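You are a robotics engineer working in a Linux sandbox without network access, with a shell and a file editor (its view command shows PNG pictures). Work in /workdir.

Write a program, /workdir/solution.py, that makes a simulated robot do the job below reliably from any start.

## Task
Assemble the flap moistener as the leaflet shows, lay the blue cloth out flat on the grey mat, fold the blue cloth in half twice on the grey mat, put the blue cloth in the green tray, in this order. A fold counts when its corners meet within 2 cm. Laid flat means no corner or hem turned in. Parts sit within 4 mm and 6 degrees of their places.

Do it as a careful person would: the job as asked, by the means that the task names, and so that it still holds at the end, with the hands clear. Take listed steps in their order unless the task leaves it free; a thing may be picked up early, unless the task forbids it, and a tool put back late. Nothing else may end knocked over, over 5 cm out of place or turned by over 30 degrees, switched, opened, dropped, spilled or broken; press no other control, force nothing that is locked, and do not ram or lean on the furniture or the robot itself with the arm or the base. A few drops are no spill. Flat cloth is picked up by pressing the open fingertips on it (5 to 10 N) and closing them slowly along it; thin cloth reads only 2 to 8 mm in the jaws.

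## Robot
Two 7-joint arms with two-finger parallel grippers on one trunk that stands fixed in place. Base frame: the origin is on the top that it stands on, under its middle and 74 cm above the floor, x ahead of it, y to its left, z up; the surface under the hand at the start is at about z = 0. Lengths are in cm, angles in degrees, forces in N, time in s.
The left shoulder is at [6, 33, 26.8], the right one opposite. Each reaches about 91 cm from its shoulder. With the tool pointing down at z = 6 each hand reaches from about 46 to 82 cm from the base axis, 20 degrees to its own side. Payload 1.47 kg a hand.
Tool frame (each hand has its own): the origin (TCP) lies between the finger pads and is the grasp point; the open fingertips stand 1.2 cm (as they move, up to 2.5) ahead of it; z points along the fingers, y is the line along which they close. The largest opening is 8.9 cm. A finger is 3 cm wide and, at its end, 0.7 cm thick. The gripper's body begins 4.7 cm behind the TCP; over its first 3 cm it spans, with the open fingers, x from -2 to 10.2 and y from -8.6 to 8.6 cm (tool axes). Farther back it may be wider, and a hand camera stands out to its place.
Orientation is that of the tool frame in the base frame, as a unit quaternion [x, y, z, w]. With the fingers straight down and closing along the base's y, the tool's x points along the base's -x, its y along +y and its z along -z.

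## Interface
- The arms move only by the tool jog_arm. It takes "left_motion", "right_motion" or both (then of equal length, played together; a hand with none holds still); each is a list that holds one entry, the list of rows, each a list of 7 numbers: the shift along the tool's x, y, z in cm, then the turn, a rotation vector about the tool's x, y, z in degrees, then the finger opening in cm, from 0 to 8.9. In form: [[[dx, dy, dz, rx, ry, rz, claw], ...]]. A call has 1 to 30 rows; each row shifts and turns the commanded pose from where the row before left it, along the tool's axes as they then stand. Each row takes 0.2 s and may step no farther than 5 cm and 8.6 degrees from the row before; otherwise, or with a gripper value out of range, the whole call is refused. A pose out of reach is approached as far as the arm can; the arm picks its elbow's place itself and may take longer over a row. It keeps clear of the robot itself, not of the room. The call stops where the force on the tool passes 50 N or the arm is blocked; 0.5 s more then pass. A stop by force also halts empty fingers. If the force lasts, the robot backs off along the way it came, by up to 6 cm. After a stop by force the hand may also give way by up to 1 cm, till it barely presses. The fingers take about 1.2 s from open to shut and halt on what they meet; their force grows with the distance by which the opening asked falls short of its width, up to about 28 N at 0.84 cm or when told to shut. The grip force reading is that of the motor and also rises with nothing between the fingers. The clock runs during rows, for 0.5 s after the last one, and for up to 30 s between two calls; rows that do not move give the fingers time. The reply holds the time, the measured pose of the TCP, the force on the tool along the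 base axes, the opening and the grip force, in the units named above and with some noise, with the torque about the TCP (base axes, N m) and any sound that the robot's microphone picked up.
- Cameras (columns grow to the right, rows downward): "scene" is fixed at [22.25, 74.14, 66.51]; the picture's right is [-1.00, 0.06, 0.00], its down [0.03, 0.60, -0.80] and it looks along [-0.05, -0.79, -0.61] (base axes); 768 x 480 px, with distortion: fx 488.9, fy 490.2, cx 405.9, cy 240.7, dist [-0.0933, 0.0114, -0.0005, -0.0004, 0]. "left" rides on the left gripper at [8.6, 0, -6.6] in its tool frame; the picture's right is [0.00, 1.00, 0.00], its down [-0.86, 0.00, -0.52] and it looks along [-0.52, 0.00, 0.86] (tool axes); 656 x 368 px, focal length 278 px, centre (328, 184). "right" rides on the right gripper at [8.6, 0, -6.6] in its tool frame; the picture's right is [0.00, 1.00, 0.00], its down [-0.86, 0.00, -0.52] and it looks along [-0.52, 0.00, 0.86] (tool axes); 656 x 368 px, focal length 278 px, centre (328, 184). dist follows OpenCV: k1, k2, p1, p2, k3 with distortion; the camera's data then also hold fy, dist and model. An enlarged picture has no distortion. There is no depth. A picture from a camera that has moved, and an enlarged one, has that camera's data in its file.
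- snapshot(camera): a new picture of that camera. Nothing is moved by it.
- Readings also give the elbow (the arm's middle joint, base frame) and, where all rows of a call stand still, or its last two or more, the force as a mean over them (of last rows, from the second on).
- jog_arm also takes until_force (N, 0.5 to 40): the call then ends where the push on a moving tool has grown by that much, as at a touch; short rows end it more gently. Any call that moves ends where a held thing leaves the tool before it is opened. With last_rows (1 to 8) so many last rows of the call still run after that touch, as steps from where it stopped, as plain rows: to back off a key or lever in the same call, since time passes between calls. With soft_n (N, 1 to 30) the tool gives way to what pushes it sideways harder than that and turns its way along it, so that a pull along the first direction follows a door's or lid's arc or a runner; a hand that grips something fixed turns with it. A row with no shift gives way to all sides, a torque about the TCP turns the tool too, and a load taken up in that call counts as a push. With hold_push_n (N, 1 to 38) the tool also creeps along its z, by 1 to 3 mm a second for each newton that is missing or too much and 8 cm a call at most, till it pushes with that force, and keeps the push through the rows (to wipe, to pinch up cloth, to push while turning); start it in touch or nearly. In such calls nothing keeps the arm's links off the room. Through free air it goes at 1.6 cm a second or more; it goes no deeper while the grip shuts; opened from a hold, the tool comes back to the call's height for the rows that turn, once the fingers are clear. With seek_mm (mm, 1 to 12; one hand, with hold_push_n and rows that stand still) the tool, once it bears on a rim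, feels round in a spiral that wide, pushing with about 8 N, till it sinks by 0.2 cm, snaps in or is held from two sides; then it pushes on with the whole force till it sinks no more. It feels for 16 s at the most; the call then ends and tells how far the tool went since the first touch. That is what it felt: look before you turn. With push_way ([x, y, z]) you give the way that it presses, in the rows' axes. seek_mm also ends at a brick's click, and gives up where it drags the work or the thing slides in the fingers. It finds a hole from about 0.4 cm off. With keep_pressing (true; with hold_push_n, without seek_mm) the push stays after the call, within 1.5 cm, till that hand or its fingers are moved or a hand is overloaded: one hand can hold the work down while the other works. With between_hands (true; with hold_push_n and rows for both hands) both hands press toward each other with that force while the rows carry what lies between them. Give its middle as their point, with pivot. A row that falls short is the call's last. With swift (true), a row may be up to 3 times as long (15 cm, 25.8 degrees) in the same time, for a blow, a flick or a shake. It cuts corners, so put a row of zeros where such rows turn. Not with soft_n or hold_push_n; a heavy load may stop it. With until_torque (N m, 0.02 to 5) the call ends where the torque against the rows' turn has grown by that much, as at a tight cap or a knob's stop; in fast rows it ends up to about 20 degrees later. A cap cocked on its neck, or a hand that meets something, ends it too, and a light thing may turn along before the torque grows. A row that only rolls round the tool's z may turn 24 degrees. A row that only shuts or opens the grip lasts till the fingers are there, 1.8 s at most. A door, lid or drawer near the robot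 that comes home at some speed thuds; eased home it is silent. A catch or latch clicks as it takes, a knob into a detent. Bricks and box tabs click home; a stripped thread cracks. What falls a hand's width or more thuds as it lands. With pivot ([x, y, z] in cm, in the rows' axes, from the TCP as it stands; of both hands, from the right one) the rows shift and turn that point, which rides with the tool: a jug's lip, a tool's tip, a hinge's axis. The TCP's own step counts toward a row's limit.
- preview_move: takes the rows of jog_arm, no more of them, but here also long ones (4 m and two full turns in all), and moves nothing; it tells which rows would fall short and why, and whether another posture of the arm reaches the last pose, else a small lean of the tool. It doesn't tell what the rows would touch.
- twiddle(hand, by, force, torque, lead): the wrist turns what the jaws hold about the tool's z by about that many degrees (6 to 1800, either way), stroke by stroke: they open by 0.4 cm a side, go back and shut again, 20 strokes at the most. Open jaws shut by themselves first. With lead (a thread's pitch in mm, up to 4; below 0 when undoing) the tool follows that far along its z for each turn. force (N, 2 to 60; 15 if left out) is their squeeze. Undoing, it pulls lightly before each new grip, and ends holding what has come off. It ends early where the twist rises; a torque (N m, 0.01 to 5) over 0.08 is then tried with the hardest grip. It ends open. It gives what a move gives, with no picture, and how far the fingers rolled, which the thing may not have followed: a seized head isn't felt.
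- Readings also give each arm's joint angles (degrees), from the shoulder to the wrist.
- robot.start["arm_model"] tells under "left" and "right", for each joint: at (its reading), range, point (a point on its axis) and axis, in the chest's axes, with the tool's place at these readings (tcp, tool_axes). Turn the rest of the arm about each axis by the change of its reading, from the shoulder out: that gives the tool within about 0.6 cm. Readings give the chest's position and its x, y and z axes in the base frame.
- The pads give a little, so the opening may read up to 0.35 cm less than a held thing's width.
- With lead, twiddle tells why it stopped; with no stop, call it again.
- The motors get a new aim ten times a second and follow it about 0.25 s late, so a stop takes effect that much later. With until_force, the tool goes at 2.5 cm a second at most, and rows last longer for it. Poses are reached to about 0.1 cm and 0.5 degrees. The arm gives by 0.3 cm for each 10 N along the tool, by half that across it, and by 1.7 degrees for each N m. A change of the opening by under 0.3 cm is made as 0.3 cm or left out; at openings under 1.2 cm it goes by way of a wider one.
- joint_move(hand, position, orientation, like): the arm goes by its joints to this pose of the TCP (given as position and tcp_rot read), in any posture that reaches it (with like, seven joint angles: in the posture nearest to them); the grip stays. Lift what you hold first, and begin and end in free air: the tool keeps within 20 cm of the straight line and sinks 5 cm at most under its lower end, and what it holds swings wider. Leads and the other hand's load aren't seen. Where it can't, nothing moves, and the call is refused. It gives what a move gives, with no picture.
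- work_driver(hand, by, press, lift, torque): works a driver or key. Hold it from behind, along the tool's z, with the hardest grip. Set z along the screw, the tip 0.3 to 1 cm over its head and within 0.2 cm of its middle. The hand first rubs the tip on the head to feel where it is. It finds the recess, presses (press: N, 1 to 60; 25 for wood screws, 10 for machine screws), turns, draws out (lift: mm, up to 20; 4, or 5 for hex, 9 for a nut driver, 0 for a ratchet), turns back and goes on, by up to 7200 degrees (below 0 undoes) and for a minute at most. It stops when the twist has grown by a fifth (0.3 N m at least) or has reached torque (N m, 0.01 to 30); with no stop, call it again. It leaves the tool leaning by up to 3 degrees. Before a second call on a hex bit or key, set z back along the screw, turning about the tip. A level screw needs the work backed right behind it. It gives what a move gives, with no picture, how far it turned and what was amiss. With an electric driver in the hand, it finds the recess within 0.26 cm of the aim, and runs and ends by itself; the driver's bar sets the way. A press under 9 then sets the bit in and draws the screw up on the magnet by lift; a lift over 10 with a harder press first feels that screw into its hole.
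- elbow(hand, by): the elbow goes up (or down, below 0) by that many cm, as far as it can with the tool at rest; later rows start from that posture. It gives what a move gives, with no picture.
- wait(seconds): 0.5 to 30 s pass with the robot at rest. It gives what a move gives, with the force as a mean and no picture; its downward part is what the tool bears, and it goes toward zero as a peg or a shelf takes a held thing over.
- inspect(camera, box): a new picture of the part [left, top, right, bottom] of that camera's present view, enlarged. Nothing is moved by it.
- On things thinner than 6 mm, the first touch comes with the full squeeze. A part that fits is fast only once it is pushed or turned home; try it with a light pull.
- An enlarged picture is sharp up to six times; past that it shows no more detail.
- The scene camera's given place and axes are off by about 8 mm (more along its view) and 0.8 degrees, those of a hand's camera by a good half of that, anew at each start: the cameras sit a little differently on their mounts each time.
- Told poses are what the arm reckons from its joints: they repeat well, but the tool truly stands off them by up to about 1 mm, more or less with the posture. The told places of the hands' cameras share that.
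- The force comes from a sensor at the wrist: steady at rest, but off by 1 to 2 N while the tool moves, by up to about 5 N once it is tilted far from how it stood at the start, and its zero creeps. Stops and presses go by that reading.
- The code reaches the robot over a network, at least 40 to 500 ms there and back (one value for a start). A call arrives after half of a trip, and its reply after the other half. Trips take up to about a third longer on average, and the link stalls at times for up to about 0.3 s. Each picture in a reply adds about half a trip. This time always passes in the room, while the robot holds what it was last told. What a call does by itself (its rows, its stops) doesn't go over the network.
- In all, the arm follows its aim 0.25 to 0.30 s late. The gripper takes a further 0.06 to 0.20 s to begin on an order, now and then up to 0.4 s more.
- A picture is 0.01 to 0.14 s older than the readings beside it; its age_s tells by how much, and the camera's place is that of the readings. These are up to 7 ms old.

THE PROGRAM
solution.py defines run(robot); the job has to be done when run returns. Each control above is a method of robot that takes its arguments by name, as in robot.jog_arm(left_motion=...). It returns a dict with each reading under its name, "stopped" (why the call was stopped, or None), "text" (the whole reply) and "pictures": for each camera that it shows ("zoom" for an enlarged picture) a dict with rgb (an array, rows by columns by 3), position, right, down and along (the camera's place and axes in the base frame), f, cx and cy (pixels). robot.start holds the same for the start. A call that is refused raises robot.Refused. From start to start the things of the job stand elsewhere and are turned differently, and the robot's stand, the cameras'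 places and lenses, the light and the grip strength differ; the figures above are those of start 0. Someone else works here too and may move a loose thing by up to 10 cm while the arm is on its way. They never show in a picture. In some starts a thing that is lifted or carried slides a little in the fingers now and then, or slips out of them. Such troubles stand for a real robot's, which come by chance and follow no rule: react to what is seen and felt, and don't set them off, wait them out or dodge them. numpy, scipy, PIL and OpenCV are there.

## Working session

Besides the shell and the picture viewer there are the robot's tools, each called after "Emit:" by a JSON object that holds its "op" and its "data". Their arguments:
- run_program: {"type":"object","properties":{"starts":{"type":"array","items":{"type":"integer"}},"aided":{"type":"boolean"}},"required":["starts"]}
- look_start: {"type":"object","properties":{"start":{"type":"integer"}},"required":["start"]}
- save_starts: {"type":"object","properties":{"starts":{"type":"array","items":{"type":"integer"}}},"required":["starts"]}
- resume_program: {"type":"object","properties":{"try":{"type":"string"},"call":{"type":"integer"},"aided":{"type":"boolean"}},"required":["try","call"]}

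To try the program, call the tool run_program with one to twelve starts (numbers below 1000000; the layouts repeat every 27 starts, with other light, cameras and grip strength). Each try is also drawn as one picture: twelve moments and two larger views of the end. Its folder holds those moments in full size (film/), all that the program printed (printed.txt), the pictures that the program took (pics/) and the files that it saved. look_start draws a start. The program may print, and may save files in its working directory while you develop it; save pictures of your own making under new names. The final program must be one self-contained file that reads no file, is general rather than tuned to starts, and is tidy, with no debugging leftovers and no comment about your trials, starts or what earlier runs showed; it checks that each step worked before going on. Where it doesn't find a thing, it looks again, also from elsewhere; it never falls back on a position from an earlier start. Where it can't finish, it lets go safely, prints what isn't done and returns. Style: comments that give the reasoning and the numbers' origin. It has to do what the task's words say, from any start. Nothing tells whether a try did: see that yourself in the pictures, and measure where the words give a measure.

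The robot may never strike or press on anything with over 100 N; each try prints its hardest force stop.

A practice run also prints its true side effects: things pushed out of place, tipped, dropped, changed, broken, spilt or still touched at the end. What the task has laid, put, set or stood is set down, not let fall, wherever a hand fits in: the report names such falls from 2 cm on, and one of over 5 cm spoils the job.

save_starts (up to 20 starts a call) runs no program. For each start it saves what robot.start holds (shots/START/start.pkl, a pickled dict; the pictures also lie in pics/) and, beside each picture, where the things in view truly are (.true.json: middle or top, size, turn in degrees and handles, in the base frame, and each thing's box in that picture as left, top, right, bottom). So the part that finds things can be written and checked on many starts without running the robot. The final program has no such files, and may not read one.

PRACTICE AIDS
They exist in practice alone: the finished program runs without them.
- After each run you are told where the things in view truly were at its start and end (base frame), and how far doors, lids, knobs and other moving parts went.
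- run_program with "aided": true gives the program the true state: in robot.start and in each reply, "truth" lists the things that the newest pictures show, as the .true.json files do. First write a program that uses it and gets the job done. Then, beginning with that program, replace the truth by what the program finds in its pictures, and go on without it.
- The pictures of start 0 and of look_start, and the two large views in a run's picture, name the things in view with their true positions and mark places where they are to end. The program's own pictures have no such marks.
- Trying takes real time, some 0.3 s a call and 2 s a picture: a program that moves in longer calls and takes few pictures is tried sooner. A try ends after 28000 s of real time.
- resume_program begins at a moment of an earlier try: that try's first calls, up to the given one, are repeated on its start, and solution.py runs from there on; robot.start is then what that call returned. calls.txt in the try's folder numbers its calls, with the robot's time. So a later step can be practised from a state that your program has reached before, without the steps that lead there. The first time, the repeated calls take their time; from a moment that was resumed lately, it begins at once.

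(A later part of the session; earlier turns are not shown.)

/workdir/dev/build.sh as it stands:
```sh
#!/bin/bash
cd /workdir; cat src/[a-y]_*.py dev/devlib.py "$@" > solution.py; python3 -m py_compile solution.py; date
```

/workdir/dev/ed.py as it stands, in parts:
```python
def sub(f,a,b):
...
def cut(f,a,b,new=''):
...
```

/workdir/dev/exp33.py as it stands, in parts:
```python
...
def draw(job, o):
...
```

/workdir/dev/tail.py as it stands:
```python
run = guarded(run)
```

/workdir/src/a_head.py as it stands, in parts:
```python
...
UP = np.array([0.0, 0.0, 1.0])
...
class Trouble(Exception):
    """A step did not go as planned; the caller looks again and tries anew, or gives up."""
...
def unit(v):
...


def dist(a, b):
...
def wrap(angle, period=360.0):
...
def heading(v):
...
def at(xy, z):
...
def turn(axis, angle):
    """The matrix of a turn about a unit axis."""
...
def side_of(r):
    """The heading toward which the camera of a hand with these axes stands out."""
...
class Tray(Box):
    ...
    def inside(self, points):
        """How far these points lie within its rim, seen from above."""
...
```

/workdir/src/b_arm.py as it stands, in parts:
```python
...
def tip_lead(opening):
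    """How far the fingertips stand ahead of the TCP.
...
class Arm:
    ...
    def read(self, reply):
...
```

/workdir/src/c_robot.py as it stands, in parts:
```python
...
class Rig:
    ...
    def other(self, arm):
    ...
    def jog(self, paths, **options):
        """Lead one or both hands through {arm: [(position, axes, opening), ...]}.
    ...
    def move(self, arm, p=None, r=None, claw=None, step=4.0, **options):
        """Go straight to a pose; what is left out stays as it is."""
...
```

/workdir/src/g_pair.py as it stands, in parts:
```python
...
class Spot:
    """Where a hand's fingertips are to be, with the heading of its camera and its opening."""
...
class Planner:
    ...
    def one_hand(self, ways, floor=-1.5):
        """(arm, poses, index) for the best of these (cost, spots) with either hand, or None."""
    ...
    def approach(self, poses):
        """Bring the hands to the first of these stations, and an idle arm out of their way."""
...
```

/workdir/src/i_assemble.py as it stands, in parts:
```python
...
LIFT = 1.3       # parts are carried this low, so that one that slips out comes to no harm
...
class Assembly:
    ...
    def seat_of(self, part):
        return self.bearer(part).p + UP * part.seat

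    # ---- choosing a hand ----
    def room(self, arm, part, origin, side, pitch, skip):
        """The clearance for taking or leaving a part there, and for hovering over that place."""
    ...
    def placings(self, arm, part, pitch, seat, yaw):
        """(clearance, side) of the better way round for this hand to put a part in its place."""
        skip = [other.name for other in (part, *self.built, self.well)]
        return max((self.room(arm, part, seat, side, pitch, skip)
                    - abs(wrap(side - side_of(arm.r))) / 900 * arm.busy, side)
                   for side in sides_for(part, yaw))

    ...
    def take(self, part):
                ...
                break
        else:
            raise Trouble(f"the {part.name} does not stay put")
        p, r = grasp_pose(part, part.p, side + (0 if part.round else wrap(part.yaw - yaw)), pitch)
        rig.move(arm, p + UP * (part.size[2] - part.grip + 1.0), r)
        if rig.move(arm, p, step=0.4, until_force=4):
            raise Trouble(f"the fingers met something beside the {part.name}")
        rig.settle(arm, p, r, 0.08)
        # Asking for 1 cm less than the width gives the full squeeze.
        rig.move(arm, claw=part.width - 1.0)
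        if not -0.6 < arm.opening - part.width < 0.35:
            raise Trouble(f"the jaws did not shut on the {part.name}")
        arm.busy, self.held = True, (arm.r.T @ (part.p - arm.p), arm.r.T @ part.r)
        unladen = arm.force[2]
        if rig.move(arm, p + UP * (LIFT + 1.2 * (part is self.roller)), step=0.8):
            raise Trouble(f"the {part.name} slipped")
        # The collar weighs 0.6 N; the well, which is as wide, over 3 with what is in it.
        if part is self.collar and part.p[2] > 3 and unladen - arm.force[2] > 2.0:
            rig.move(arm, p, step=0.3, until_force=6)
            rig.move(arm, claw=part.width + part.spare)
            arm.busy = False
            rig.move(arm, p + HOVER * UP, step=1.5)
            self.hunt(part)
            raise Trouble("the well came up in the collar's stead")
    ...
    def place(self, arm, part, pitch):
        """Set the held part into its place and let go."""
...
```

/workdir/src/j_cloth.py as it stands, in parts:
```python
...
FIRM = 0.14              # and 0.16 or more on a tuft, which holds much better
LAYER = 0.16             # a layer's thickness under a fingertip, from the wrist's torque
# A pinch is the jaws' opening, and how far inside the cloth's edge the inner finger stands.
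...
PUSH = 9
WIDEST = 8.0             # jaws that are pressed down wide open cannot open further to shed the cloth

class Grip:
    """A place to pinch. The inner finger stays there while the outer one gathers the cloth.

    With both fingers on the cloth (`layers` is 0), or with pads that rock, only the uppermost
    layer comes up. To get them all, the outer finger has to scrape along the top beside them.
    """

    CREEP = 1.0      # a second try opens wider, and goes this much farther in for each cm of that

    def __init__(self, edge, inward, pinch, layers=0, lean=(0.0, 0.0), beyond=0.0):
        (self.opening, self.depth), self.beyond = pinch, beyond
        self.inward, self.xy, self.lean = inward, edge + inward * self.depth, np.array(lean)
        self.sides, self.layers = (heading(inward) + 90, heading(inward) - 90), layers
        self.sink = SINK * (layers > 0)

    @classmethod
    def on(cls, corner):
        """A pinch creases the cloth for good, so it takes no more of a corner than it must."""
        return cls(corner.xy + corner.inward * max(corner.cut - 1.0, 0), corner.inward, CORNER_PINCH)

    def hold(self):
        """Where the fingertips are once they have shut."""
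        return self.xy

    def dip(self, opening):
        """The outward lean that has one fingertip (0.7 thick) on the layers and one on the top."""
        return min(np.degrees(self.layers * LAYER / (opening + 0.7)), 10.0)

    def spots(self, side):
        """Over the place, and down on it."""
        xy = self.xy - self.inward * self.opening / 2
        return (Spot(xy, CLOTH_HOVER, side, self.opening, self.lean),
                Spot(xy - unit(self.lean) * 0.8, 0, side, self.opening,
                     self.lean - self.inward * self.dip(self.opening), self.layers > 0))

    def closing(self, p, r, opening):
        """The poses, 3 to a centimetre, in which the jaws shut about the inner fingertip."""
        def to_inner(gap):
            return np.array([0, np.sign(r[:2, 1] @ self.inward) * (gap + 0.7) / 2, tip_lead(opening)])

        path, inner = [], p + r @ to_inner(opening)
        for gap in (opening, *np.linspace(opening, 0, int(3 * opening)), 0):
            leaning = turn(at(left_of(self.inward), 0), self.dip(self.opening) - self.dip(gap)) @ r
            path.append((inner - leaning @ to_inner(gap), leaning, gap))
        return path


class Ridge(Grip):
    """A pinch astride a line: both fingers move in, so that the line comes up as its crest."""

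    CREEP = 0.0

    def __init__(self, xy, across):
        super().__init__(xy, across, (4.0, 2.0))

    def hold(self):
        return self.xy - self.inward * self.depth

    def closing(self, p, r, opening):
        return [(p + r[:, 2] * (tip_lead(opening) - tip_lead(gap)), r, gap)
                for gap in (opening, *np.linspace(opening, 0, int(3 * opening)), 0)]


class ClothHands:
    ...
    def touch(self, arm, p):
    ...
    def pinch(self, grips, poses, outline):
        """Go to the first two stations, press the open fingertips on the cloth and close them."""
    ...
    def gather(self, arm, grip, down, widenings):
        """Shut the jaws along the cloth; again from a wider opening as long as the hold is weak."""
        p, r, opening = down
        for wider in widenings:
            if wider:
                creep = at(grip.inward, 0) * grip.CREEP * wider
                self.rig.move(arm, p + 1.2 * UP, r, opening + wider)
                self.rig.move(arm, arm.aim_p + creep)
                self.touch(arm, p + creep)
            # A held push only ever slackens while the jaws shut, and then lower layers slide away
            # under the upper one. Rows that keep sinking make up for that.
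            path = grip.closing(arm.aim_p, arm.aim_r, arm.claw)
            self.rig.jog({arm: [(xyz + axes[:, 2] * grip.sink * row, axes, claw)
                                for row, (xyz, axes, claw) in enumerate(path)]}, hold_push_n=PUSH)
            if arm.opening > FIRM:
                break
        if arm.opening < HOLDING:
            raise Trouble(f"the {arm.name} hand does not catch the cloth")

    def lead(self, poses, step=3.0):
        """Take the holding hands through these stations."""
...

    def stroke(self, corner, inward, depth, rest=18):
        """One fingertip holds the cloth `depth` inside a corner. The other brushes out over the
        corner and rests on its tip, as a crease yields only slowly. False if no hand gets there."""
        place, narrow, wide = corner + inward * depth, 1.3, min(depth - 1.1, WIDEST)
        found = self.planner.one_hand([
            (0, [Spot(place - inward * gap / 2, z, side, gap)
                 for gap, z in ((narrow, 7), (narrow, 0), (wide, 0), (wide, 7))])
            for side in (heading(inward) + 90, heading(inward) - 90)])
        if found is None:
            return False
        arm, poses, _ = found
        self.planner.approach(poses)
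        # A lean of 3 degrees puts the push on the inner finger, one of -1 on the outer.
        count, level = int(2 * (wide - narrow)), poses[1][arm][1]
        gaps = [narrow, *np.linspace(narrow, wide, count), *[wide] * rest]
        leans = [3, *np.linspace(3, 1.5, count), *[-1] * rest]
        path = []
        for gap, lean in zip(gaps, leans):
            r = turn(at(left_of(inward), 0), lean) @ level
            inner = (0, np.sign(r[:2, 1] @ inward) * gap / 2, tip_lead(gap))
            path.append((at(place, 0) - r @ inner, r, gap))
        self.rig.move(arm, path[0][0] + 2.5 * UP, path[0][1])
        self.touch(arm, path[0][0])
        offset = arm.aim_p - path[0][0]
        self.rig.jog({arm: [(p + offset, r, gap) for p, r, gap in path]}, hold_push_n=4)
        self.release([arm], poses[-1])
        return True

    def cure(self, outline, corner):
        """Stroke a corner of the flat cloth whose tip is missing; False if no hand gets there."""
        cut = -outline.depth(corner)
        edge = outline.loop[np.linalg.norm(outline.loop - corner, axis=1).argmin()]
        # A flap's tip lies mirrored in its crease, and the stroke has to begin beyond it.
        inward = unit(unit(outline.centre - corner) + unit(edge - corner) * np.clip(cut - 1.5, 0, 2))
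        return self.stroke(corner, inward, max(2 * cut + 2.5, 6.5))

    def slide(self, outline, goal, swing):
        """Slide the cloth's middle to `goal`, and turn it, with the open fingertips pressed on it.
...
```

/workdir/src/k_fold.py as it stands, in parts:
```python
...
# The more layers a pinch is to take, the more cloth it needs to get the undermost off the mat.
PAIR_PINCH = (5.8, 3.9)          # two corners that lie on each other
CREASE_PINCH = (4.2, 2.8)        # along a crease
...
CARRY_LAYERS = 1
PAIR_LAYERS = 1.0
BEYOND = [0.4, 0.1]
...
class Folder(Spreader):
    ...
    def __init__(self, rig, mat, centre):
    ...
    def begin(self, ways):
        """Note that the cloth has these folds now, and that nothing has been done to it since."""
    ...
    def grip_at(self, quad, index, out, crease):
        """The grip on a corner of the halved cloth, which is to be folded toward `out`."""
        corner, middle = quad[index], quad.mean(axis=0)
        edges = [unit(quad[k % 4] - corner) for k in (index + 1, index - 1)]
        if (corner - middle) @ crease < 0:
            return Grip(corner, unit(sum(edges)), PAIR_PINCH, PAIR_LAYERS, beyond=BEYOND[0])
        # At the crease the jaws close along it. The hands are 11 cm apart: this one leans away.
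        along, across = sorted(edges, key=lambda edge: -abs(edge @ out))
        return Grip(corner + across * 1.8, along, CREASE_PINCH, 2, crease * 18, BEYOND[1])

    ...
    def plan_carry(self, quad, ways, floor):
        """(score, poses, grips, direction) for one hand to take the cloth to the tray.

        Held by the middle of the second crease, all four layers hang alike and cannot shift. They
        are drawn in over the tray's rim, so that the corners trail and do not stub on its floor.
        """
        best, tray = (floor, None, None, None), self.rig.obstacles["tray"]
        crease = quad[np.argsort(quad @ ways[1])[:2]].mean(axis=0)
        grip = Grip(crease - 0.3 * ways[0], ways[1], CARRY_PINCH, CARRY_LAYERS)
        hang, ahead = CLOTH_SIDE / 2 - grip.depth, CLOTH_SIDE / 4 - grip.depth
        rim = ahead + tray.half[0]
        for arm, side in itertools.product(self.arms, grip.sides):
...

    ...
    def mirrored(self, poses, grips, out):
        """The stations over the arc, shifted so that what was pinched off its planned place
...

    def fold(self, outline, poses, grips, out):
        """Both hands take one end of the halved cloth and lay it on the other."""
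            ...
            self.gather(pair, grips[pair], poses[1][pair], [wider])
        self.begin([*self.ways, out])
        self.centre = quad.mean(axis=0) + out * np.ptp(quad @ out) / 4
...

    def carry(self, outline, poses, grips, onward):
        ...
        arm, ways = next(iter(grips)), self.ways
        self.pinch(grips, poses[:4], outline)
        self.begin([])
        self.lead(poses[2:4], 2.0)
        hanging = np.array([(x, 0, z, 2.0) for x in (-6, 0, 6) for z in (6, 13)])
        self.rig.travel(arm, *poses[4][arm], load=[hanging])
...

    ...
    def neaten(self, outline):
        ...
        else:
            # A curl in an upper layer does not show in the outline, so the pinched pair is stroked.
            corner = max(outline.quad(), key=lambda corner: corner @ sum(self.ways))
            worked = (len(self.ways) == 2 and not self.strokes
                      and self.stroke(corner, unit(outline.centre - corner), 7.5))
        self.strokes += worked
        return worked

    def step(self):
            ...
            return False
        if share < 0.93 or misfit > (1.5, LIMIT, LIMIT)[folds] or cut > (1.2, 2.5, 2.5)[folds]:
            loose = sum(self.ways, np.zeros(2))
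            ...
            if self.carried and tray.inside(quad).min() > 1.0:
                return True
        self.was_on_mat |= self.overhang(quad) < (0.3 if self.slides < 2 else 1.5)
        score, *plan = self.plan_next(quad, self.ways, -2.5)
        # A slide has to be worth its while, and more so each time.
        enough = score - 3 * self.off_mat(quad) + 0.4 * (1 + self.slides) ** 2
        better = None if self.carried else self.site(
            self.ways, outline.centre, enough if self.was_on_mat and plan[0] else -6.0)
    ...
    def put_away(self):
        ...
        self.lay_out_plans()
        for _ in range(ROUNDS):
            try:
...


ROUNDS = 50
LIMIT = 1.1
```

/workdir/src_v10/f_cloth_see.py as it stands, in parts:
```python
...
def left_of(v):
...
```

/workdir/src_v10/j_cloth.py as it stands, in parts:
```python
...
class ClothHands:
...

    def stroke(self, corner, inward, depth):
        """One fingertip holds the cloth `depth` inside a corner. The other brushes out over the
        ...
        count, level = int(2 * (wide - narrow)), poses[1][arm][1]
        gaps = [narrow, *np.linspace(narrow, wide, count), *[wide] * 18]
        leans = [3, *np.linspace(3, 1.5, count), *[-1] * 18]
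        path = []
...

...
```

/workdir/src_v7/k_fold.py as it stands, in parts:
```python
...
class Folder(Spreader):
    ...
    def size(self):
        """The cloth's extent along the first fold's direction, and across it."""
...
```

View /workdir/view/a.png

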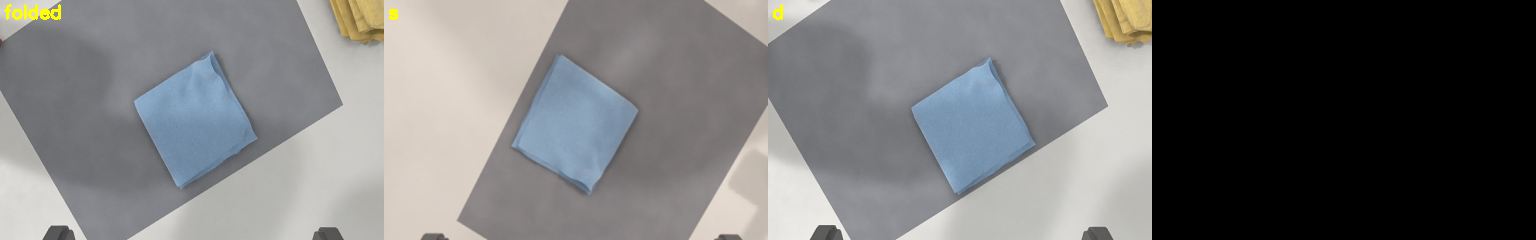

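```bash
cd /workdir/dev; python3 - <<'EOF'
from ed import *
cut(J, "LAYER = 0.16 ", "WIDEST = 8.0", '''# A pinch is the jaws' opening, how far inside the cloth's edge the inner finger stands, and by how
# much the outer one, which stands beside the cloth, is held lower.
CORNER_PINCH = (3.0, 3.3, 0.0)
''')
sub(J, '''    With both fingers on the cloth (`layers` is 0), or with pads that rock, only the uppermost
    layer comes up. To get them all, the outer finger has to scrape along the top beside them.
''', '''    With both fingers on the cloth, or with pads that rock, only the uppermost layer comes up.
    To get them all, the outer finger has to scrape along the top beside them while the inner one
    presses them together.
''')
cut(J, "    def __init__(self, edge, inward, pinch, layers=0", "    @classmethod", '''    def __init__(self, edge, inward, pinch, lean=(0.0, 0.0), beyond=0.0):
        (self.opening, self.depth, self.step), self.beyond = pinch, beyond
        self.inward, self.xy, self.lean = inward, edge + inward * self.depth, np.array(lean)
        self.sides = (heading(inward) + 90, heading(inward) - 90)

''')
sub(J, "np.degrees(self.layers * LAYER / (opening + 0.7))", "np.degrees(self.step / (opening + 0.7))")
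sub(J, "self.layers > 0))", "self.step > 0))")
cut(J, '''        """The poses, 3 to a centimetre, in which the jaws shut''', "class Ridge", '''        """The poses, 3 to a centimetre, in which the jaws shut about the inner fingertip.

        A held push only ever slackens while they shut, and then lower layers slide away under
        the upper one. Sinking by a millimetre a row keeps it up.
        """
        def to_inner(gap):
            return np.array([0, np.sign(r[:2, 1] @ self.inward) * (gap + 0.7) / 2, tip_lead(opening)])

        path, inner = [], p + r @ to_inner(opening)
        for gap in (opening, *np.linspace(opening, 0, int(3 * opening)), 0):
            leaning = turn(at(left_of(self.inward), 0), self.dip(self.opening) - self.dip(gap)) @ r
            path.append((inner - leaning @ to_inner(gap), leaning, gap))
            inner = inner + r[:, 2] * 0.1 * (self.step > 0)
        return path


''')
sub(J, "super().__init__(xy, across, (4.0, 2.0))", "super().__init__(xy, across, (4.0, 2.0, 0.0))")
cut(J, "            # A held push only ever slackens while the jaws shut, and", "            if arm.opening > FIRM:", '''            self.rig.jog({arm: grip.closing(arm.aim_p, arm.aim_r, arm.claw)}, hold_push_n=9)
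''')
sub(J, "    def stroke(self, corner, inward, depth, rest=18):", "    def stroke(self, corner, inward, depth):")
sub(J, "*[wide] * rest]", "*[wide] * 18]")
sub(J, "*[-1] * rest]", "*[-1] * 18]")
sub(J, "    def cure(self, outline, corner):", '''    def draw(self, corner, inward):
        """Draw the uppermost layer's slack out toward a corner; False if no hand gets there.

        Layer slides on layer more easily than on what bears them, until it is taut.
        """
        found = self.planner.one_hand([
            (0, [Spot(corner + inward * depth, z, heading(inward) + side)
                 for depth, z in ((3.5, 7), (3.5, 0), (1.5, 0), (1.5, 7))])
            for side in (90, -90, 0, 180)])
        if found is None:
            return False
        arm, poses, _ = found
        p, r, _ = poses[1][arm]
        self.planner.approach(poses)
        self.rig.move(arm, p + 3 * UP, r)
        self.touch(arm, p)
        self.rig.move(arm, arm.aim_p - at(inward * 2, 0), step=0.3, hold_push_n=2)
        arm.busy = False
        self.rig.move(arm, *poses[-1][arm])
        return True

    def cure(self, outline, corner):''')
cut(K, "PAIR_PINCH = ", "AMPLE = ", '''PAIR_PINCH = (5.8, 3.9, 0.19)    # two corners that lie on each other
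CREASE_PINCH = (4.2, 2.8, 0.3)   # along a crease
CARRY_PINCH = (3.8, 2.8, 0.16)   # across two creases, one within the other
FOUR_LAYERS = (0.265, 0.85)      # what the jaws read on those; on the outer one alone, 0.2 to 0.24
''')
sub(K, "PAIR_PINCH, PAIR_LAYERS, beyond=BEYOND[0])", "PAIR_PINCH, beyond=0.4)")
sub(K, "CREASE_PINCH, 2, crease * 18, BEYOND[1])", "CREASE_PINCH, crease * 18, beyond=0.1)")
sub(K, '''        """The grip on a corner of the halved cloth, which is to be folded toward `out`."""
''', '''        """The grip on a corner of the halved cloth, which is to be folded toward `out`.

        What has been pinched stays a little curled, so it is laid a little beyond its place.
        """
''')
sub(K, "CARRY_PINCH, CARRY_LAYERS)", "CARRY_PINCH)")
cut(K, "    def fold(self, outline, poses, grips, out):", "        self.begin([*self.ways, out])", '''    def take_up(self, outline, poses, grips, stations, missed):
        """Pinch the cloth and lift it to the first of the stations(), which are returned.

        As long as the deepest grip has missed() a layer, that is set down and pinched anew.
        """
        self.pinch(grips, poses, outline)
        arm = max(grips, key=lambda arm: grips[arm].depth)
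        for wider in (0.5, 1.0, None):
            lying, onward = {arm: (arm.aim_p + 0.5 * UP, arm.aim_r, 0) for arm in grips}, stations()
            self.lead(onward[:1], 2.0)
            if not missed(arm, grips[arm]):
                return onward
            self.lead([lying], 2.0)
            if wider:
                self.gather(arm, grips[arm], poses[1][arm], [wider])
        raise Trouble("the lower layers do not come up")

    def fold(self, outline, poses, grips, out):
        """Both hands take one end of the halved cloth and lay it on the other."""
        rig, quad = self.rig, outline.quad()
        arc = self.take_up(outline, poses, grips, lambda: self.mirrored(poses, grips, out),
                           self.left_behind)
''')
sub(K, '''        self.pinch(grips, poses[:4], outline)
        self.begin([])
        self.lead(poses[2:4], 2.0)
        hanging''', '''        self.take_up(outline, poses[:4], grips, lambda: poses[2:],
                     lambda *_: not FOUR_LAYERS[0] < arm.opening < FOUR_LAYERS[1])
        self.begin([])
        self.lead(poses[3:4], 2.0)
        hanging''')
sub(K, '''            # A curl in an upper layer does not show in the outline, so the pinched pair is stroked.
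            corner = max(outline.quad(), key=lambda corner: corner @ sum(self.ways))
            worked = (len(self.ways) == 2 and not self.strokes
                      and self.stroke(corner, unit(outline.centre - corner), 7.5))
''', '''            # What the pinches do to the uppermost layer does not show in the outline: the fold
            # leaves its corner curled, and the carrying draws it back by up to 2 cm.
            corner = max(outline.quad(), key=lambda corner: corner @ sum(self.ways))
            inward = unit(outline.centre - corner)
            worked = len(self.ways) == 2 and not self.strokes and (
                self.draw(corner, inward) if self.carried else self.stroke(corner, inward, 7.5))
''')
sub(K, "misfit > (1.5, LIMIT, LIMIT)[folds]", "misfit > 1.55 + 0.25 * self.carried")
sub(K, '''                return True
        self.was_on_mat |=''', '''                return True
            if self.carried and tray.inside(quad).min() > -2.0 and self.slides < 2:
                self.slides += 1
                self.slide(outline, tray.centre[:2], 0)
                return False
        self.was_on_mat |=''')
sub(K, "range(ROUNDS)", "range(80)")
s=open('/workdir/'+K).read(); s=s[:s.index("\n\nROUNDS = 50")]; open('/workdir/'+K,'w').write(s)
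EOF
tail -5 ../src/k_fold.py; grep -v "look area" ../runs/074_start18/log.txt | cut -c1-220 | sed -n 1,200p | grep -n -i "collar\|well" | head -60; cat clothlog.py | head -60
```

```text
                    return
            except Trouble as trouble:
                print(f"cloth: {trouble}; looking again")
                self.put_down()
        raise Trouble("the cloth is not folded in the tray")
3:28 adopt well 0.95 [ 34.53 -51.05   0.06] yaw 45.7 tilt 0.1 moved [ 0.12 -0.15  0.06] 
4:32 take well right pitch -12 open 5.59 
5:34 adopt well 0.89 [ 21.96 -43.4    4.14] yaw -12.7 tilt 0.5 moved [-0.01  0.04  0.01] 
7:45 insert well True 
8:46 adopt well 0.91 [ 23.73 -43.88   1.13] yaw 167.3 tilt 0.1 moved [ 0.1  -0.11  0.09] 
9:46 in_place well True [-0.13  0.08  0.09] 
19:75 adopt well 0.97 [ 23.68 -43.83   1.06] yaw 167.3 tilt 0.6 moved [-0.04  0.08  0.06] 
21:87 adopt well 0.95 [ 23.65 -43.8    1.05] yaw 167.1 tilt 0.1 moved [-0.04  0.   -0.01] 
29:100 adopt well 0.80 [ 23.7  -43.85   0.98] yaw 167.3 tilt 0.8 moved [ 0.03 -0.02 -0.02] 
32:110 adopt well 0.77 [ 23.71 -43.86   0.97] yaw 167.3 tilt 0.8 moved [ 0.   -0.02 -0.01] 
35:120 adopt well 0.78 [ 23.71 -43.85   1.  ] yaw 167.2 tilt 0.7 moved [0.01 0.02 0.03] 
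39:133 adopt collar 0.90 [ 39.92 -21.09   0.07] yaw 17.2 tilt 0.2 moved [0.12 0.11 0.07] 
40:138 take collar right pitch 0 open 5.67 
41:140 adopt collar 0.77 [ 21.03 -53.55   0.61] yaw -12.3 tilt 0.3 moved [-0.07  0.02  0.61] 
42:142 adopt collar 0.80 [ 22.26 -43.52   9.62] yaw -12.4 tilt 0.2 moved [ 0.03  0.03 -0.02] 
43:143 adopt well 0.76 [ 23.73 -43.92   0.86] yaw 167.5 tilt 1.8 moved [-0.04 -0.01 -0.14] 
44:150 insert collar False 
45:152 adopt collar 0.16 [ 22.23 -43.62   9.47] yaw -12.5 tilt 0.3 moved [0. 0. 0.] 
46:152 adopt collar 0.51 [ 22.23 -43.62   8.27] yaw -12.5 tilt 0.3 moved [0. 0. 0.] 
47:152 PRINT collar: the collar is not seen in the fingers; looking again
48:158 adopt collar 0.51 [ 22.27 -43.61   0.  ] yaw -12.5 tilt 0.0 moved [0. 0. 0.] 
49:161 adopt collar 0.78 [ 23.61 -44.18   5.78] yaw 167.4 tilt 6.6 moved [-0.13 -0.32 -0.09] 
50:164 adopt collar 0.83 [ 23.64 -44.12   5.82] yaw 167.2 tilt 8.0 moved [0.02 0.05 0.04] 
51:176 adopt collar 0.14 [ 23.44 -43.42   0.  ] yaw 168.0 tilt 0.0 moved [0. 0. 0.] 
52:179 adopt collar 0.35 [ 20.74 -41.62   0.  ] yaw 90.0 tilt 0.0 moved [0. 0. 0.] 
53:181 adopt collar 0.54 [ 26.44 -44.32   0.  ] yaw 78.0 tilt 0.0 moved [0. 0. 0.] 
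54:187 adopt collar 0.48 [ 21.94 -43.12   0.  ] yaw 168.0 tilt 0.0 moved [0. 0. 0.] 
55:190 adopt collar 0.29 [ 45.04 -41.92   0.  ] yaw 114.0 tilt 0.0 moved [0. 0. 0.] 
56:199 PRINT collar: the collar is not to be found; looking again
57:205 adopt collar 0.17 [ 23.64 -44.12   0.  ] yaw 114.0 tilt 0.0 moved [0. 0. 0.] 
58:208 adopt collar 0.78 [ 23.74 -44.05   5.78] yaw 167.3 tilt 6.6 moved [ 0.01 -0.2  -0.09] 
59:211 adopt collar 0.81 [ 23.76 -43.99   5.84] yaw 167.1 tilt 8.1 moved [0.   0.05 0.07] 
60:225 adopt collar 0.19 [ 23.26 -44.49   0.  ] yaw 168.0 tilt 0.0 moved [0. 0. 0.] 
61:228 adopt collar 0.35 [ 20.56 -41.49   0.  ] yaw 90.0 tilt 0.0 moved [0. 0. 0.] 
62:230 adopt collar 0.57 [ 26.64 -43.65  -0.22] yaw 77.4 tilt 12.4 moved [ 0.04  0.43 -0.23] 
63:230 hunt collar 
64:230 PRINT collar: the well came up in the collar's stead; looking again
65:237 adopt collar 0.47 [ 26.64 -43.65  -0.22] yaw 77.4 tilt 0.0 moved [0. 0. 0.] 
66:241 adopt collar 0.82 [ 23.75 -43.98   5.69] yaw 166.8 tilt 6.8 moved [ 0.01 -0.13 -0.18] 
67:245 adopt collar 0.78 [ 23.78 -43.89   5.84] yaw 167.1 tilt 8.4 moved [0.03 0.07 0.15] 
68:249 take collar right pitch 0 open 5.67 
69:250 PRINT collar: stopped in row 10 (right hand): the held thing left the tool; the commanded pose is now the measured one; looking again
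70:259 adopt collar 0.34 [ 23.29 -43.78   0.  ] yaw -133.0 tilt 0.0 moved [0. 0. 0.] 
71:262 adopt collar 0.50 [ 23.73 -43.92   5.86] yaw 167.5 tilt 0.0 moved [0. 0. 0.] 
72:264 adopt well 0.55 [ 23.73 -43.92   0.86] yaw 167.5 tilt 1.8 moved [0. 0. 0.] 
73:281 adopt well 0.19 [ 10.23 -11.82   0.86] yaw 84.0 tilt 0.0 moved [0. 0. 0.] 
74:283 adopt well 0.28 [12.33 -8.52  0.86] yaw 12.0 tilt 0.0 moved [0. 0. 0.] 
75:283 PRINT collar: the well is not to be found; looking again
76:289 adopt collar 0.38 [ 23.29 -43.78   0.  ] yaw -133.0 tilt 0.0 moved [0. 0. 0.] 
77:292 adopt collar 0.74 [ 23.3  -43.32   6.36] yaw 32.9 tilt 2.8 moved [-0.41  0.59  0.5 ] 
78:295 adopt collar 0.77 [ 23.35 -43.31   6.35] yaw 32.7 tilt 0.0 moved [ 0.03  0.03 -0.01] 
79:310 adopt collar 0.38 [ 23.75 -42.61   0.  ] yaw 30.0 tilt 0.0 moved [0. 0. 0.] 
80:313 adopt collar 0.34 [ 21.65 -38.41   0.  ] yaw 30.0 tilt 0.0 moved [0. 0. 0.] 
81:315 adopt collar 0.56 [ 23.79 -44.94   1.42] yaw -13.0 tilt 1.8 moved [-0.27  1.88  1.42] 
82:315 hunt collar 
83:315 PRINT collar: the well came up in the collar's stead; looking again
84:322 adopt collar 0.41 [ 23.79 -44.94   1.42] yaw -13.0 tilt 0.0 moved [0. 0. 0.] 
85:324 adopt collar 0.71 [ 23.4  -43.2    6.31] yaw 32.7 tilt 3.0 moved [-0.31  0.7   0.44] 
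86:327 adopt collar 0.75 [ 23.39 -43.19   6.32] yaw 32.8 tilt 1.9 moved [-0.02  0.04  0.01] 
87:339 adopt collar 0.54 [ 23.19 -41.89   0.  ] yaw 24.0 tilt 0.0 moved [0. 0. 0.] 
def tc(tag):
    s = SPY[0]; t = s.T.get('blue cloth')
    if t: log(s.n, tag, 'truth', t['own_corners'], t['lies_open'], t['top_z'])
def _look(s, a, r):
    tc('look'); q = r.quad()
    pickle.dump(dict(n=SPY[0].n, loop=r.loop, corners=[(c.xy, c.angle) for c in r.corners], truth=SPY[0].T.get('blue cloth')), OUTS); OUTS.flush()
    return 'area %.2f long %.0f sides %s cut %s over %.1f hems %s' % (r.area / CLOTH_SIDE ** 2, dist(*[c.xy for c in r.ends()]), sides_of(q), np.array([-r.depth(c) for c in q]), s.overhang(q), [round(h[0], 2) for h in r.hems()[:3]])
OUTS = open('outs.pkl', 'wb')
_wrap(ClothHands, 'look', _look)
_wrap(Spreader, 'stretch', lambda s, a, r: '%.1f %s %s' % (r, s.arms[0].force, s.arms[1].force))
_wrap(Spreader, 'spread', lambda s, a, r: '%s %s %s' % (round(a[3].width), a[4], r))
_wrap(Spreader, 'trail', lambda s, a, r: '')
_rel = ClothHands.release
def _release(s, *a):
    log(SPY[0].n, 'release', *['%s %s %d %.2f' % (x.name[0], x.tips(), side_of(x.r), x.opening) for x in a[0]]); _rel(s, *a)
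ClothHands.release = _release
def cloth_job(robot):
    robot = Spy(robot); rig = Rig(robot)
    mat, views = survey(rig)
    pickle.dump({h: rig.arms[h].mount for h in HANDS}, open('mounts.pkl', 'wb'))
    tray = find_tray(rig, views)
    job = Assembly(rig, mat, views)
    b = patch(views, navy, 0.9, 3.3, 70)
    pickle.dump((mat, rig.obstacles.keys().__repr__()), open('mat.pkl', 'wb'))
    pickle.dump({n: (type(o).__name__, o.__dict__) for n, o in rig.obstacles.items()}, open('room.pkl', 'wb'))
    return rig, Folder(rig, mat, b.centre), tray
_wrap(ClothHands, 'pinch', lambda s, a, r: ' '.join('%s %.2f' % (x.name[0], x.opening) for x in a[0]))
_wrap(ClothHands, 'slide', lambda s, a, r: '%s -> %s by %.0f' % (a[0].centre.round(), a[1].round(), a[2]))
_wrap(ClothHands, 'cure', lambda s, a, r: '%s cut %.1f %s' % (a[1].round(), -a[0].depth(a[1]), r))
```

```bash
cd /workdir/dev; awk '$1>=139 && $1<=172' ../runs/074_start18/spy.txt | cut -c1-250; awk '$1>=245 && $1<=251' ../runs/074_start18/spy.txt | cut -c1-250; sed -n '/^class Collar/,/^class [A-Z]/p' ../src/h_parts.py | head -40; python3 show.py 3 0.6 074_start18:142,143,152,161,164,292
```

```text
139 427 233.7 jog_arm {} R17 p[21.13, -53.56, 3.68] f[0.0, 0.2, 0.1] o5.67 q[-34, -17, -24, 171, -16, 24, -30]
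140 427  inspect {'camera': 'right', 'box': [60, 68, 594, 368]}
141 433 237.1 jog_arm {} R10 p[22.33, -43.51, 12.67] f[0.0, 0.1, -0.4] o5.67 q[-27, -58, -7, 176, -6, 61, -15]
142 434  inspect {'camera': 'right', 'box': [69, 78, 584, 368]}
143 436  inspect {'camera': 'right', 'box': [126, 40, 532, 268]}
144 438 238.9 jog_arm {} R1 p[23.82, -43.95, 12.59] f[-0.1, 0.3, -0.4] o5.67 q[-26, -52, -6, 174, -6, 57, -14]
145 440 240.0 jog_arm {} R2 p[23.77, -43.89, 10.48] f[-0.2, 0.2, 0.0] o5.67 q[-26, -49, -7, 177, -6, 52, -14]
146 441 240.9 jog_arm {} R1 p[23.91, -43.93, 10.58] f[-0.1, 0.1, -0.4] o5.67 q[-26, -48, -6, 176, -6, 52, -13]
147 442 241.8 jog_arm {} R1 p[23.77, -43.86, 10.53] f[-0.1, 0.8, -0.5] o5.67 q[-26, -49, -6, 176, -6, 52, -13]
148 443 242.7 jog_arm {} R1 p[23.79, -43.96, 10.61] f[-0.2, 0.6, -0.3] o5.67 q[-26, -49, -7, 176, -6, 52, -14]
149 447 245.9 jog_arm {'until_force': 5} R13 p[23.84, -43.98, 9.16] f[-0.1, 0.6, 0.8] o5.67 q[-26, -46, -8, 177, -7, 48, -14] stopped in row 13 (right hand): the force on the tool changed by as much as was asked; the commanded pose now lies on the ro
150 448 247.1 jog_arm {} R2 p[23.74, -43.87, 11.74] f[-0.1, 0.4, 0.4] o4.73 q[-26, -51, -7, 175, -6, 55, -14] stopped in row 2 (right hand): the held thing left the tool; the commanded pose is now the measured one
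151 450 248.3 jog_arm {} R2 p[22.32, -43.61, 12.52] f[0.0, 0.7, 0.2] o4.68 q[-27, -57, -7, 176, -6, 61, -15]
152 451  inspect {'camera': 'right', 'box': [70, 77, 587, 368]}
153 456 250.8 jog_arm {} L1 p[34.16, 4.74, 36.02] f[0.5, 0.0, 0.4] o8.89 q[57, -15, -10, 111, -2, 83, 2]
154 457 251.7 jog_arm {} R1 p[22.36, -43.61, 12.54] f[-0.1, 0.6, 0.1] o4.68 q[-27, -57, -7, 176, -6, 61, -15]
155 458 253.3 jog_arm {} L4 p[25.79, -1.57, 36.04] f[0.7, 0.1, 0.6] o8.89 q[63, -15, -2, 111, 0, 83, 0]
156 461 255.6 jog_arm {} R8 p[27.23, -54.22, 35.97] f[-0.2, 0.5, 0.3] o4.68 q[-35, -34, -6, 125, -3, 88, 4]
157 468 259.7 jog_arm {} L12 p[24.69, -39.17, 16.37] f[0.2, -0.1, 0.1] o8.89 q[65, 49, 9, 62, 13, 53, -56]
158 469  inspect {'camera': 'left', 'box': [184, 69, 469, 229]}
159 475 262.1 jog_arm {} R4 p[34.26, -61.29, 35.97] f[0.2, 0.9, 0.3] o4.68 q[-35, -15, -8, 110, -2, 84, 2]
160 477 263.5 jog_arm {} L3 p[26.08, -39.46, 22.12] f[0.1, 0.3, -0.4] o8.89 q[65, 50, 9, 49, 12, 64, -54]
161 478  inspect {'camera': 'left', 'box': [182, 68, 468, 229]}
162 491 269.4 jog_arm {} L13 p[34.2, 4.59, 35.99] f[0.7, 0.2, 0.5] o8.89 q[54, -15, -7, 111, -2, 83, 1]
163 493 271.8 jog_arm {} R8 p[23.65, -44.16, 14.67] f[0.1, 0.3, 0.3] o7.28 q[-27, -54, -4, 171, -4, 62, -16]
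164 494  inspect {'camera': 'right', 'box': [93, 37, 570, 305]}
165 497 273.6 jog_arm {} R2 p[23.64, -44.04, 10.06] f[0.0, 0.7, 0.5] o7.28 q[-28, -47, -5, 176, -5, 51, -15]
166 499 275.3 jog_arm {'until_force': 4} R5 p[23.65, -44.11, 8.24] f[0.2, 0.8, 0.4] o7.28 q[-28, -43, -5, 178, -5, 45, -15]
167 501 276.8 jog_arm {} R1 p[23.71, -44.11, 8.39] f[0.2, 1.9, 3.9] o5.67 q[-28, -44, -5, 178, -5, 45, -15]
168 503 277.9 jog_arm {} R2 p[23.64, -44.09, 9.52] f[0.1, 0.8, -0.3] o5.67 q[-28, -46, -5, 177, -5, 49, -15]
169 506 279.6 jog_arm {'until_force': 6} R5 p[23.72, -44.15, 8.38] f[0.1, 1.5, 3.0] o5.67 q[-28, -43, -5, 178, -5, 45, -15]
170 508 280.9 jog_arm {} R1 p[23.71, -44.1, 8.26] f[0.2, 0.8, 0.5] o7.28 q[-28, -43, -5, 178, -5, 45, -15]
171 510 282.6 jog_arm {} R5 p[23.64, -44.06, 14.75] f[0.0, 0.6, 0.0] o7.28 q[-27, -54, -5, 171, -4, 63, -15]
172 513 284.6 jog_arm {} R6 p[19.16, -41.43, 35.47] f[-1.9, 0.0, 0.4] o8.89 q[-33, -87, 0, 152, 1, 91, -3]
245 741  inspect {'camera': 'right', 'box': [84, 37, 562, 304]}
246 745 432.3 jog_arm {} R2 p[23.76, -43.85, 10.1] f[-0.2, 0.5, 0.1] o7.28 q[-33, -48, 2, 176, 2, 51, 159]
247 746 434.0 jog_arm {'until_force': 4} R5 p[23.78, -43.86, 8.33] f[0.0, 0.7, -0.2] o7.23 q[-33, -44, 2, 178, 2, 45, 159]
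248 748 435.5 jog_arm {} R1 p[23.78, -43.87, 8.35] f[-0.3, 0.7, 0.5] o5.67 q[-33, -44, 2, 178, 2, 45, 159]
249 749 436.6 jog_arm {} R2 p[23.74, -43.84, 9.53] f[-0.2, 0.5, -0.8] o5.67 q[-33, -47, 2, 177, 2, 49, 159]
250 754 439.6 jog_arm {} R25 p[23.27, -43.78, 11.37] f[-0.3, 0.7, 0.1] o4.63 q[-23, -52, -11, 176, -10, 56, 108] stopped in row 10 (right hand): the held thing left the tool; the commanded pose is now the measured one
251 755 440.4 jog_arm {} L1 p[25.99, -1.68, 35.99] f[0.4, 0.0, 0.2] o8.89 q[70, -15, -9, 110, -2, 84, 2]
class Collar(Part):
    name, size, colour = "collar", (9.8, 6.3, 1.1), staticmethod(neutral)
    # It is held by its thin plate; the fingertips below that meet the well's rim first.
    width, grip, seat, entry, short = 5.7, 0.3, 4.4, 6.15, 0.55
    pitches = (0, 8, -8)
    solids = [*frame_of((4.9, 2.85), (3.75, 1.85), (0.8, 1.1)),
              *(block((s * 4.6, s * 4.9), (-2.85, 2.85), (0, 0.8)) for s in (-1, 1)),
              *(block((s * 3.05, s * 4.6), (t * 2.9, t * 3.15), (0.1, 1.05))
                for s in (-1, 1) for t in (-1, 1))]
    edges = np.vstack([border(4.9, 2.85, 1.1), border(3.75, 1.85, 1.1), border(3.75, 1.85, 0.8),
                       mirrored(((0, 2.85, 0.8), (3.0, 2.85, 0.8)), ((4.9, 0, 0), (4.9, 2.8, 0)),
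                                ((3.1, 3.15, 1.05), (4.6, 3.15, 1.05)),
                                ((3.1, 3.15, 0.1), (4.6, 3.15, 0.1)))])
    outline = np.vstack([border(4.9, 2.9, 1.0), border(3.7, 1.8, 1.0)])
    face = border(4.3, 2.35, 1.1)


def grain(picture, faint):
    """The edges' directions as (cos, sin) of twice the normal's angle, 1 long where distinct."""
    gx, gy = (cv2.Sobel(picture, cv2.CV_32F, *order, scale=1 / 8) for order in ((1, 0), (0, 1)))
    both = np.dstack([(gx * gx - gy * gy).sum(axis=2), 2 * (gx * gy).sum(axis=2)])
    return both / (np.linalg.norm(both, axis=2, keepdims=True) + 3 * faint ** 2)


def doubled(tangents):
    """What grain() gives on edges that run along these level or picture directions."""
    x, y = tangents[..., 0], tangents[..., 1]
    return np.stack([y * y - x * x, -2 * x * y], axis=-1) / (x * x + y * y + 1e-12)[..., None]


def search(views, part, centre, reach, taken=()):
    """Likely places of a part within reach of a point, best first: (score, xy, yaw).

    The score joins the part's colour with its outline, of which the weaker pair of sides counts.
    """
    chart, z = Chart(centre, reach + 7, 0.3), part.rest + part.outline[0, 2]
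    layers = np.array([grain(chart.lay(view, view.log, z), 0.04) for view in views])
    edges = np.nansum(layers, axis=0) / np.maximum(np.isfinite(layers).sum(axis=0), 1)
    edges = cv2.GaussianBlur(np.float32(edges), (0, 0), 0.7)
    colour = np.clip(chart.merge(views, part.colour, z), 0, 1)
```

View /workdir/view/a.png

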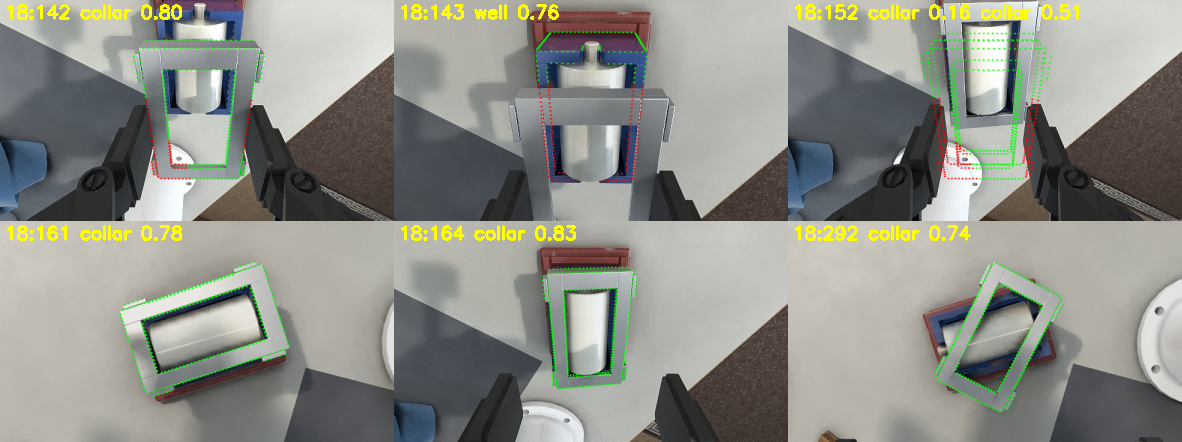

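```bash
cd /workdir/dev; python3 - <<'EOF'
from ed import *
sub(I, '''        # Asking for 1 cm less than the width gives the full squeeze.
''', '''        unladen = arm.force[2]
        # Asking for 1 cm less than the width gives the full squeeze.
''')
sub(I, '''        unladen = arm.force[2]
        if rig.move(arm, p + UP * (LIFT''', '''        if rig.move(arm, p + UP * (LIFT''')
sub(I, '''        return self.bearer(part).p + UP * part.seat
''', '''        """Where a part belongs: under the middle of its bearer's rim, which is what is seen best."""
        bearer = self.bearer(part)
        return at(bearer.p + bearer.r[:, 2] * bearer.size[2], bearer.p[2] + part.seat)
''')
sub(I, '''        return max((self.room(arm, part, seat, side, pitch, skip)
                    - abs(wrap(side - side_of(arm.r))) / 900 * arm.busy, side)
''', '''        # A part that was taken from its place is not turned round over it, lest it drop there.
        dear = arm.busy / (100 if dist(part.p[:2], seat[:2]) < 3 else 900)
        return max((self.room(arm, part, seat, side, pitch, skip)
                    - abs(wrap(side - side_of(arm.r))) * dear, side)
''')
EOF
cat full.py; sed -n '60,100p' clothlog.py; grep -n "class Spy" -A45 devlib.py | head -80; grep -n "def put" -A8 ../src/h_parts.py
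```

```text
def Kc(): return np.array(SPY[0].T['blue cloth']['own_corners'])
def report(tag, folds):
    if 'blue cloth' not in SPY[0].T: return
    k = Kc(); D = np.linalg.norm(k[:, None] - k[None], axis=2); X = np.linalg.norm(k[:, None, :2] - k[None, :, :2], axis=2)
    if folds == 2: log('  ##', tag, 'D %.1f xy %.1f' % (D.max(), X.max()))
    elif folds == 1:
        ps = min((((0, 1), (2, 3)), ((0, 3), (1, 2))), key=lambda ps: D[ps[0]] + D[ps[1]]); log('  ##', tag, 'D', *['%.1f (xy %.1f)' % (D[p], X[p]) for p in ps])
_l2 = ClothHands.look
def _look2(s, *a):
    r = _l2(s, *a)
    if getattr(s, 'ways', None): report('folds %d carried %d ways %s misfit %.1f' % (len(s.ways), s.carried, [round(heading(w)) for w in s.ways], s.misfit(r)), len(s.ways))
    return r
ClothHands.look = _look2
_wrap(Folder, 'fold', lambda s, a, r: 'toward %.0f lean %s' % (heading(a[3]), [np.round(np.degrees(a[1][7][x][1][:2, 2] @ np.array([a[3], left_of(a[3])]).T * -1)) for x in s.arms]))
_wrap(Folder, 'carry', lambda s, a, r: '')
_wrap(Folder, 'halve', lambda s, a, r: 'bed %s %d' % (a[3][1][1].round(), a[3][1][2]))
_wrap(ClothHands, 'stroke', lambda s, a, r: 'K %s' % r if s.ways else None)
_wrap(Folder, 'plan_next', lambda s, a, r: None if a[2] != -2.5 or sys._getframe(2).f_code.co_name != 'step' else '%.2f' % r[0])
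import sys
_wrap(Folder, 'left_behind', lambda s, a, r: '%s z %s' % (r, Kc()[:, 2]) if 'blue cloth' in SPY[0].T else str(r))
_l3 = ClothHands.look
def _look3(s, *a):
    o = _l3(s, *a)
    if o.area / CLOTH_SIDE ** 2 > 0.88 and 'blue cloth' in SPY[0].T:
        K = Kc(); st = []
        for j in range(4):
            q = min(o.quad(), key=lambda q: dist(q, K[j, :2])); cut, i, z = -o.depth(q), (K[j, :2] - q) @ unit(o.centre - q), K[j, 2]
            kind = 'ok' if cut < 1.05 and i < 1.6 else 'under' if z < 0.2 and i > 2.2 else 'up' if z >= 0.2 and i > cut + 0.4 else 'pleat'
            if kind != 'ok': st.append('%d:%s %.1f/%.1f/%.1f' % (j, kind, cut, i, z))
        log('  ## flat', *st)
    return o
ClothHands.look = _look3
_survey = survey
def survey(rig):
    mat, views = _survey(rig); RIG.append((rig, mat))
    pickle.dump({h: rig.arms[h].mount for h in HANDS}, open('mounts.pkl', 'wb'))
    return mat, views
RIG = []
_pa = Folder.put_away
def _put_away(s):
    pickle.dump((s.mat, ''), open('mat.pkl', 'wb'))
    pickle.dump({n: (type(o).__name__, o.__dict__) for n, o in s.rig.obstacles.items()}, open('room.pkl', 'wb'))
    log(SPY[0].n, 'CLOTH BEGINS', SPY[0].last['time_s']); _pa(s)
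Folder.put_away = _put_away
_run = run
def run(robot):
    _run(Spy(robot))
6:class Spy:
7-    def __init__(s, robot):
8-        s._r = robot; s.start = robot.start; s.Refused = robot.Refused; s.T = {}; s.n = 0; s.calls = open('spy.txt', 'w'); s.t0 = time.time(); s.note(robot.start); s.pics = []
9-        s.keep('start', robot.start); SPY.append(s)
10-    def note(s, r):
11-        for x in r.get('truth', []): s.T.setdefault(x['name'], {}).update(x)
12-        if 'left_position' in r: s.last = r
13-    def keep(s, tag, r):
14-        for c, p in r.get('pictures', {}).items():
15-            q = {k: v for k, v in p.items() if k != 'rgb'}; q['png'] = cv2.imencode('.png', p['rgb'][..., ::-1])[1]
16-            s.pics[:] = s.pics[-1:]; s.pics.append(dict(n=s.n, tag=tag, cam=c, pic=q, truth=r.get('truth'), read={k: v for k, v in s.last.items() if k.startswith(('left_', 'right_', 'time'))}))
17-            pickle.dump(s.pics[-1], open('pics.pkl', 'ab'))
18-    def __getattr__(s, name):
19-        f = getattr(s._r, name)
20-        def call(**k):
21-            s.n += 1
22-            try: r = f(**k)
23-            except s._r.Refused as e:
24-                builtins.print(s.n, name, 'REFUSED', e, file=s.calls, flush=True); raise
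25-            s.note(r); s.keep(k.get('camera', name), r)
26-            hs = [h for h in HANDS if h + '_motion' in k or k.get('hand') == h]
27-            o = {a: b for a, b in k.items() if not a.endswith('_motion') and a not in ('position', 'orientation', 'like', 'hand')}
28-            msg = [x[:170] for x in r['text'].split('\n') if 'left_position' in r and not x.startswith(('left_', 'right_', 'chest', 'time_s')) and 'joints allow' not in x]
29-            builtins.print(s.n, '%.0f' % (time.time() - s.t0), r.get('time_s', ''), name, o, *['%s%d p%s f%s o%s q%s' % (h[0].upper(), len(k[h + '_motion'][0]) if h + '_motion' in k else 0, r[h + '_position'], r[h + '_wrist_force'], r[h + '_opening'], [int(x) for x in r[h + '_joint angles']]) for h in hs if h + '_position' in r], *msg, file=s.calls, flush=True)
30-            return r
31-        return call
32-def truth_obstacles(rig, T):
33-    for n, x in T.items():
34-        if 'centre' in x and 'size' in x and 'cloth' not in n:
35-            sz = x['size'] if n != 'white roller' else [3.8, 8.8, 4.2]
36-            rig.obstacles[n] = Box(x['centre'][:2], x['yaw'], sz[0], sz[1], x['foot_top_z'][1])
37-    if 'grey mat' in T and 'moistener leaflet' in T:
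38-        m = np.array(T['grey mat']['top'][:2]); n = way(T['grey mat']['yaw'] + 90)
39-        if n @ (np.array(T['moistener leaflet']['centre'][:2]) - m) < 0: n = -n
40-        rig.obstacles['wall'] = Wall(m + 48.5 * n, n)
41-def cam_pose(eye, side, lean=0.0):
42-    r = hand_down(side, CAMERA_LEAN - lean)
43-    return np.asarray(eye, float) - r @ CAMERA_AT, r
44-def guarded(f):
45-    def run(robot):
46-        try: f(robot)
47-        except Exception as e:
48-            import traceback; log(traceback.format_exc()[-1200:]); builtins.print('EXC', repr(e)[:100])
49-    return run
50-
51-def _wrap(cls, name, show):
110:    def put(self, xy, yaw, z=None):
111-        self.p, self.r = at(xy, self.rest if z is None else z), turn(UP, yaw)
112-
113-    def box(self):
114-        return Box(self.p, self.yaw, *self.size[:2], self.p[2] + self.size[2])
115-
116-    def middle(self):
117-        return self.p + self.r[:, 2] * self.size[2] / 2
118-
```

```bash
cd /workdir/dev; python3 - <<'EOF'
s=open('devlib.py').read()
s=s.replace("            s.n += 1\n", "            s.n += 1\n            if s.n > CAP: raise RuntimeError('cap')\n",1).replace("class Spy:", "CAP = 720\nclass Spy:")
open('devlib.py','w').write(s)
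s=open('full.py').read()
s=s.replace("import sys\n", "import sys\n_wrap(ClothHands, 'draw', lambda s, a, r: str(r))\n_wrap(ClothHands, 'gather', lambda s, a, r: None if len(a[3]) > 1 else 'again %.2f' % a[0].opening)\n_wrap(Folder, 'take_up', lambda s, a, r: ' '.join('%.2f' % x.opening for x in a[2]))\n_wrap(Rig, 'raise_elbow', lambda s, a, r: '%s q %s' % (a[0].name, a[0].q.round()))\n",1)
open('full.py','w').write(s)
EOF
sed -n '51,62p' devlib.py; ./build.sh dev/clothlog.py dev/full.py dev/tail.py; cd ..; python3 -m pyflakes <(cat src/[a-y]_*.py) 2>&1 | head; cp -r src src_v11
```

```text
    return run

def _wrap(cls, name, show):
    f = getattr(cls, name)
    def g(self, *a, **k):
        t0 = time.process_time(); r = f(self, *a, **k); m = show(self, a, r)
        if m is not None: log(SPY[0].n, name, m, '(%.0fs)' % (time.process_time() - t0) if time.process_time() - t0 > 3 else '')
        return r
    setattr(cls, name, g)
SPY = []
FITS = open('fits.pkl', 'wb')
def _fit(s, a, r):
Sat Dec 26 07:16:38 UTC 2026
python3.13: No module named pyflakes
```

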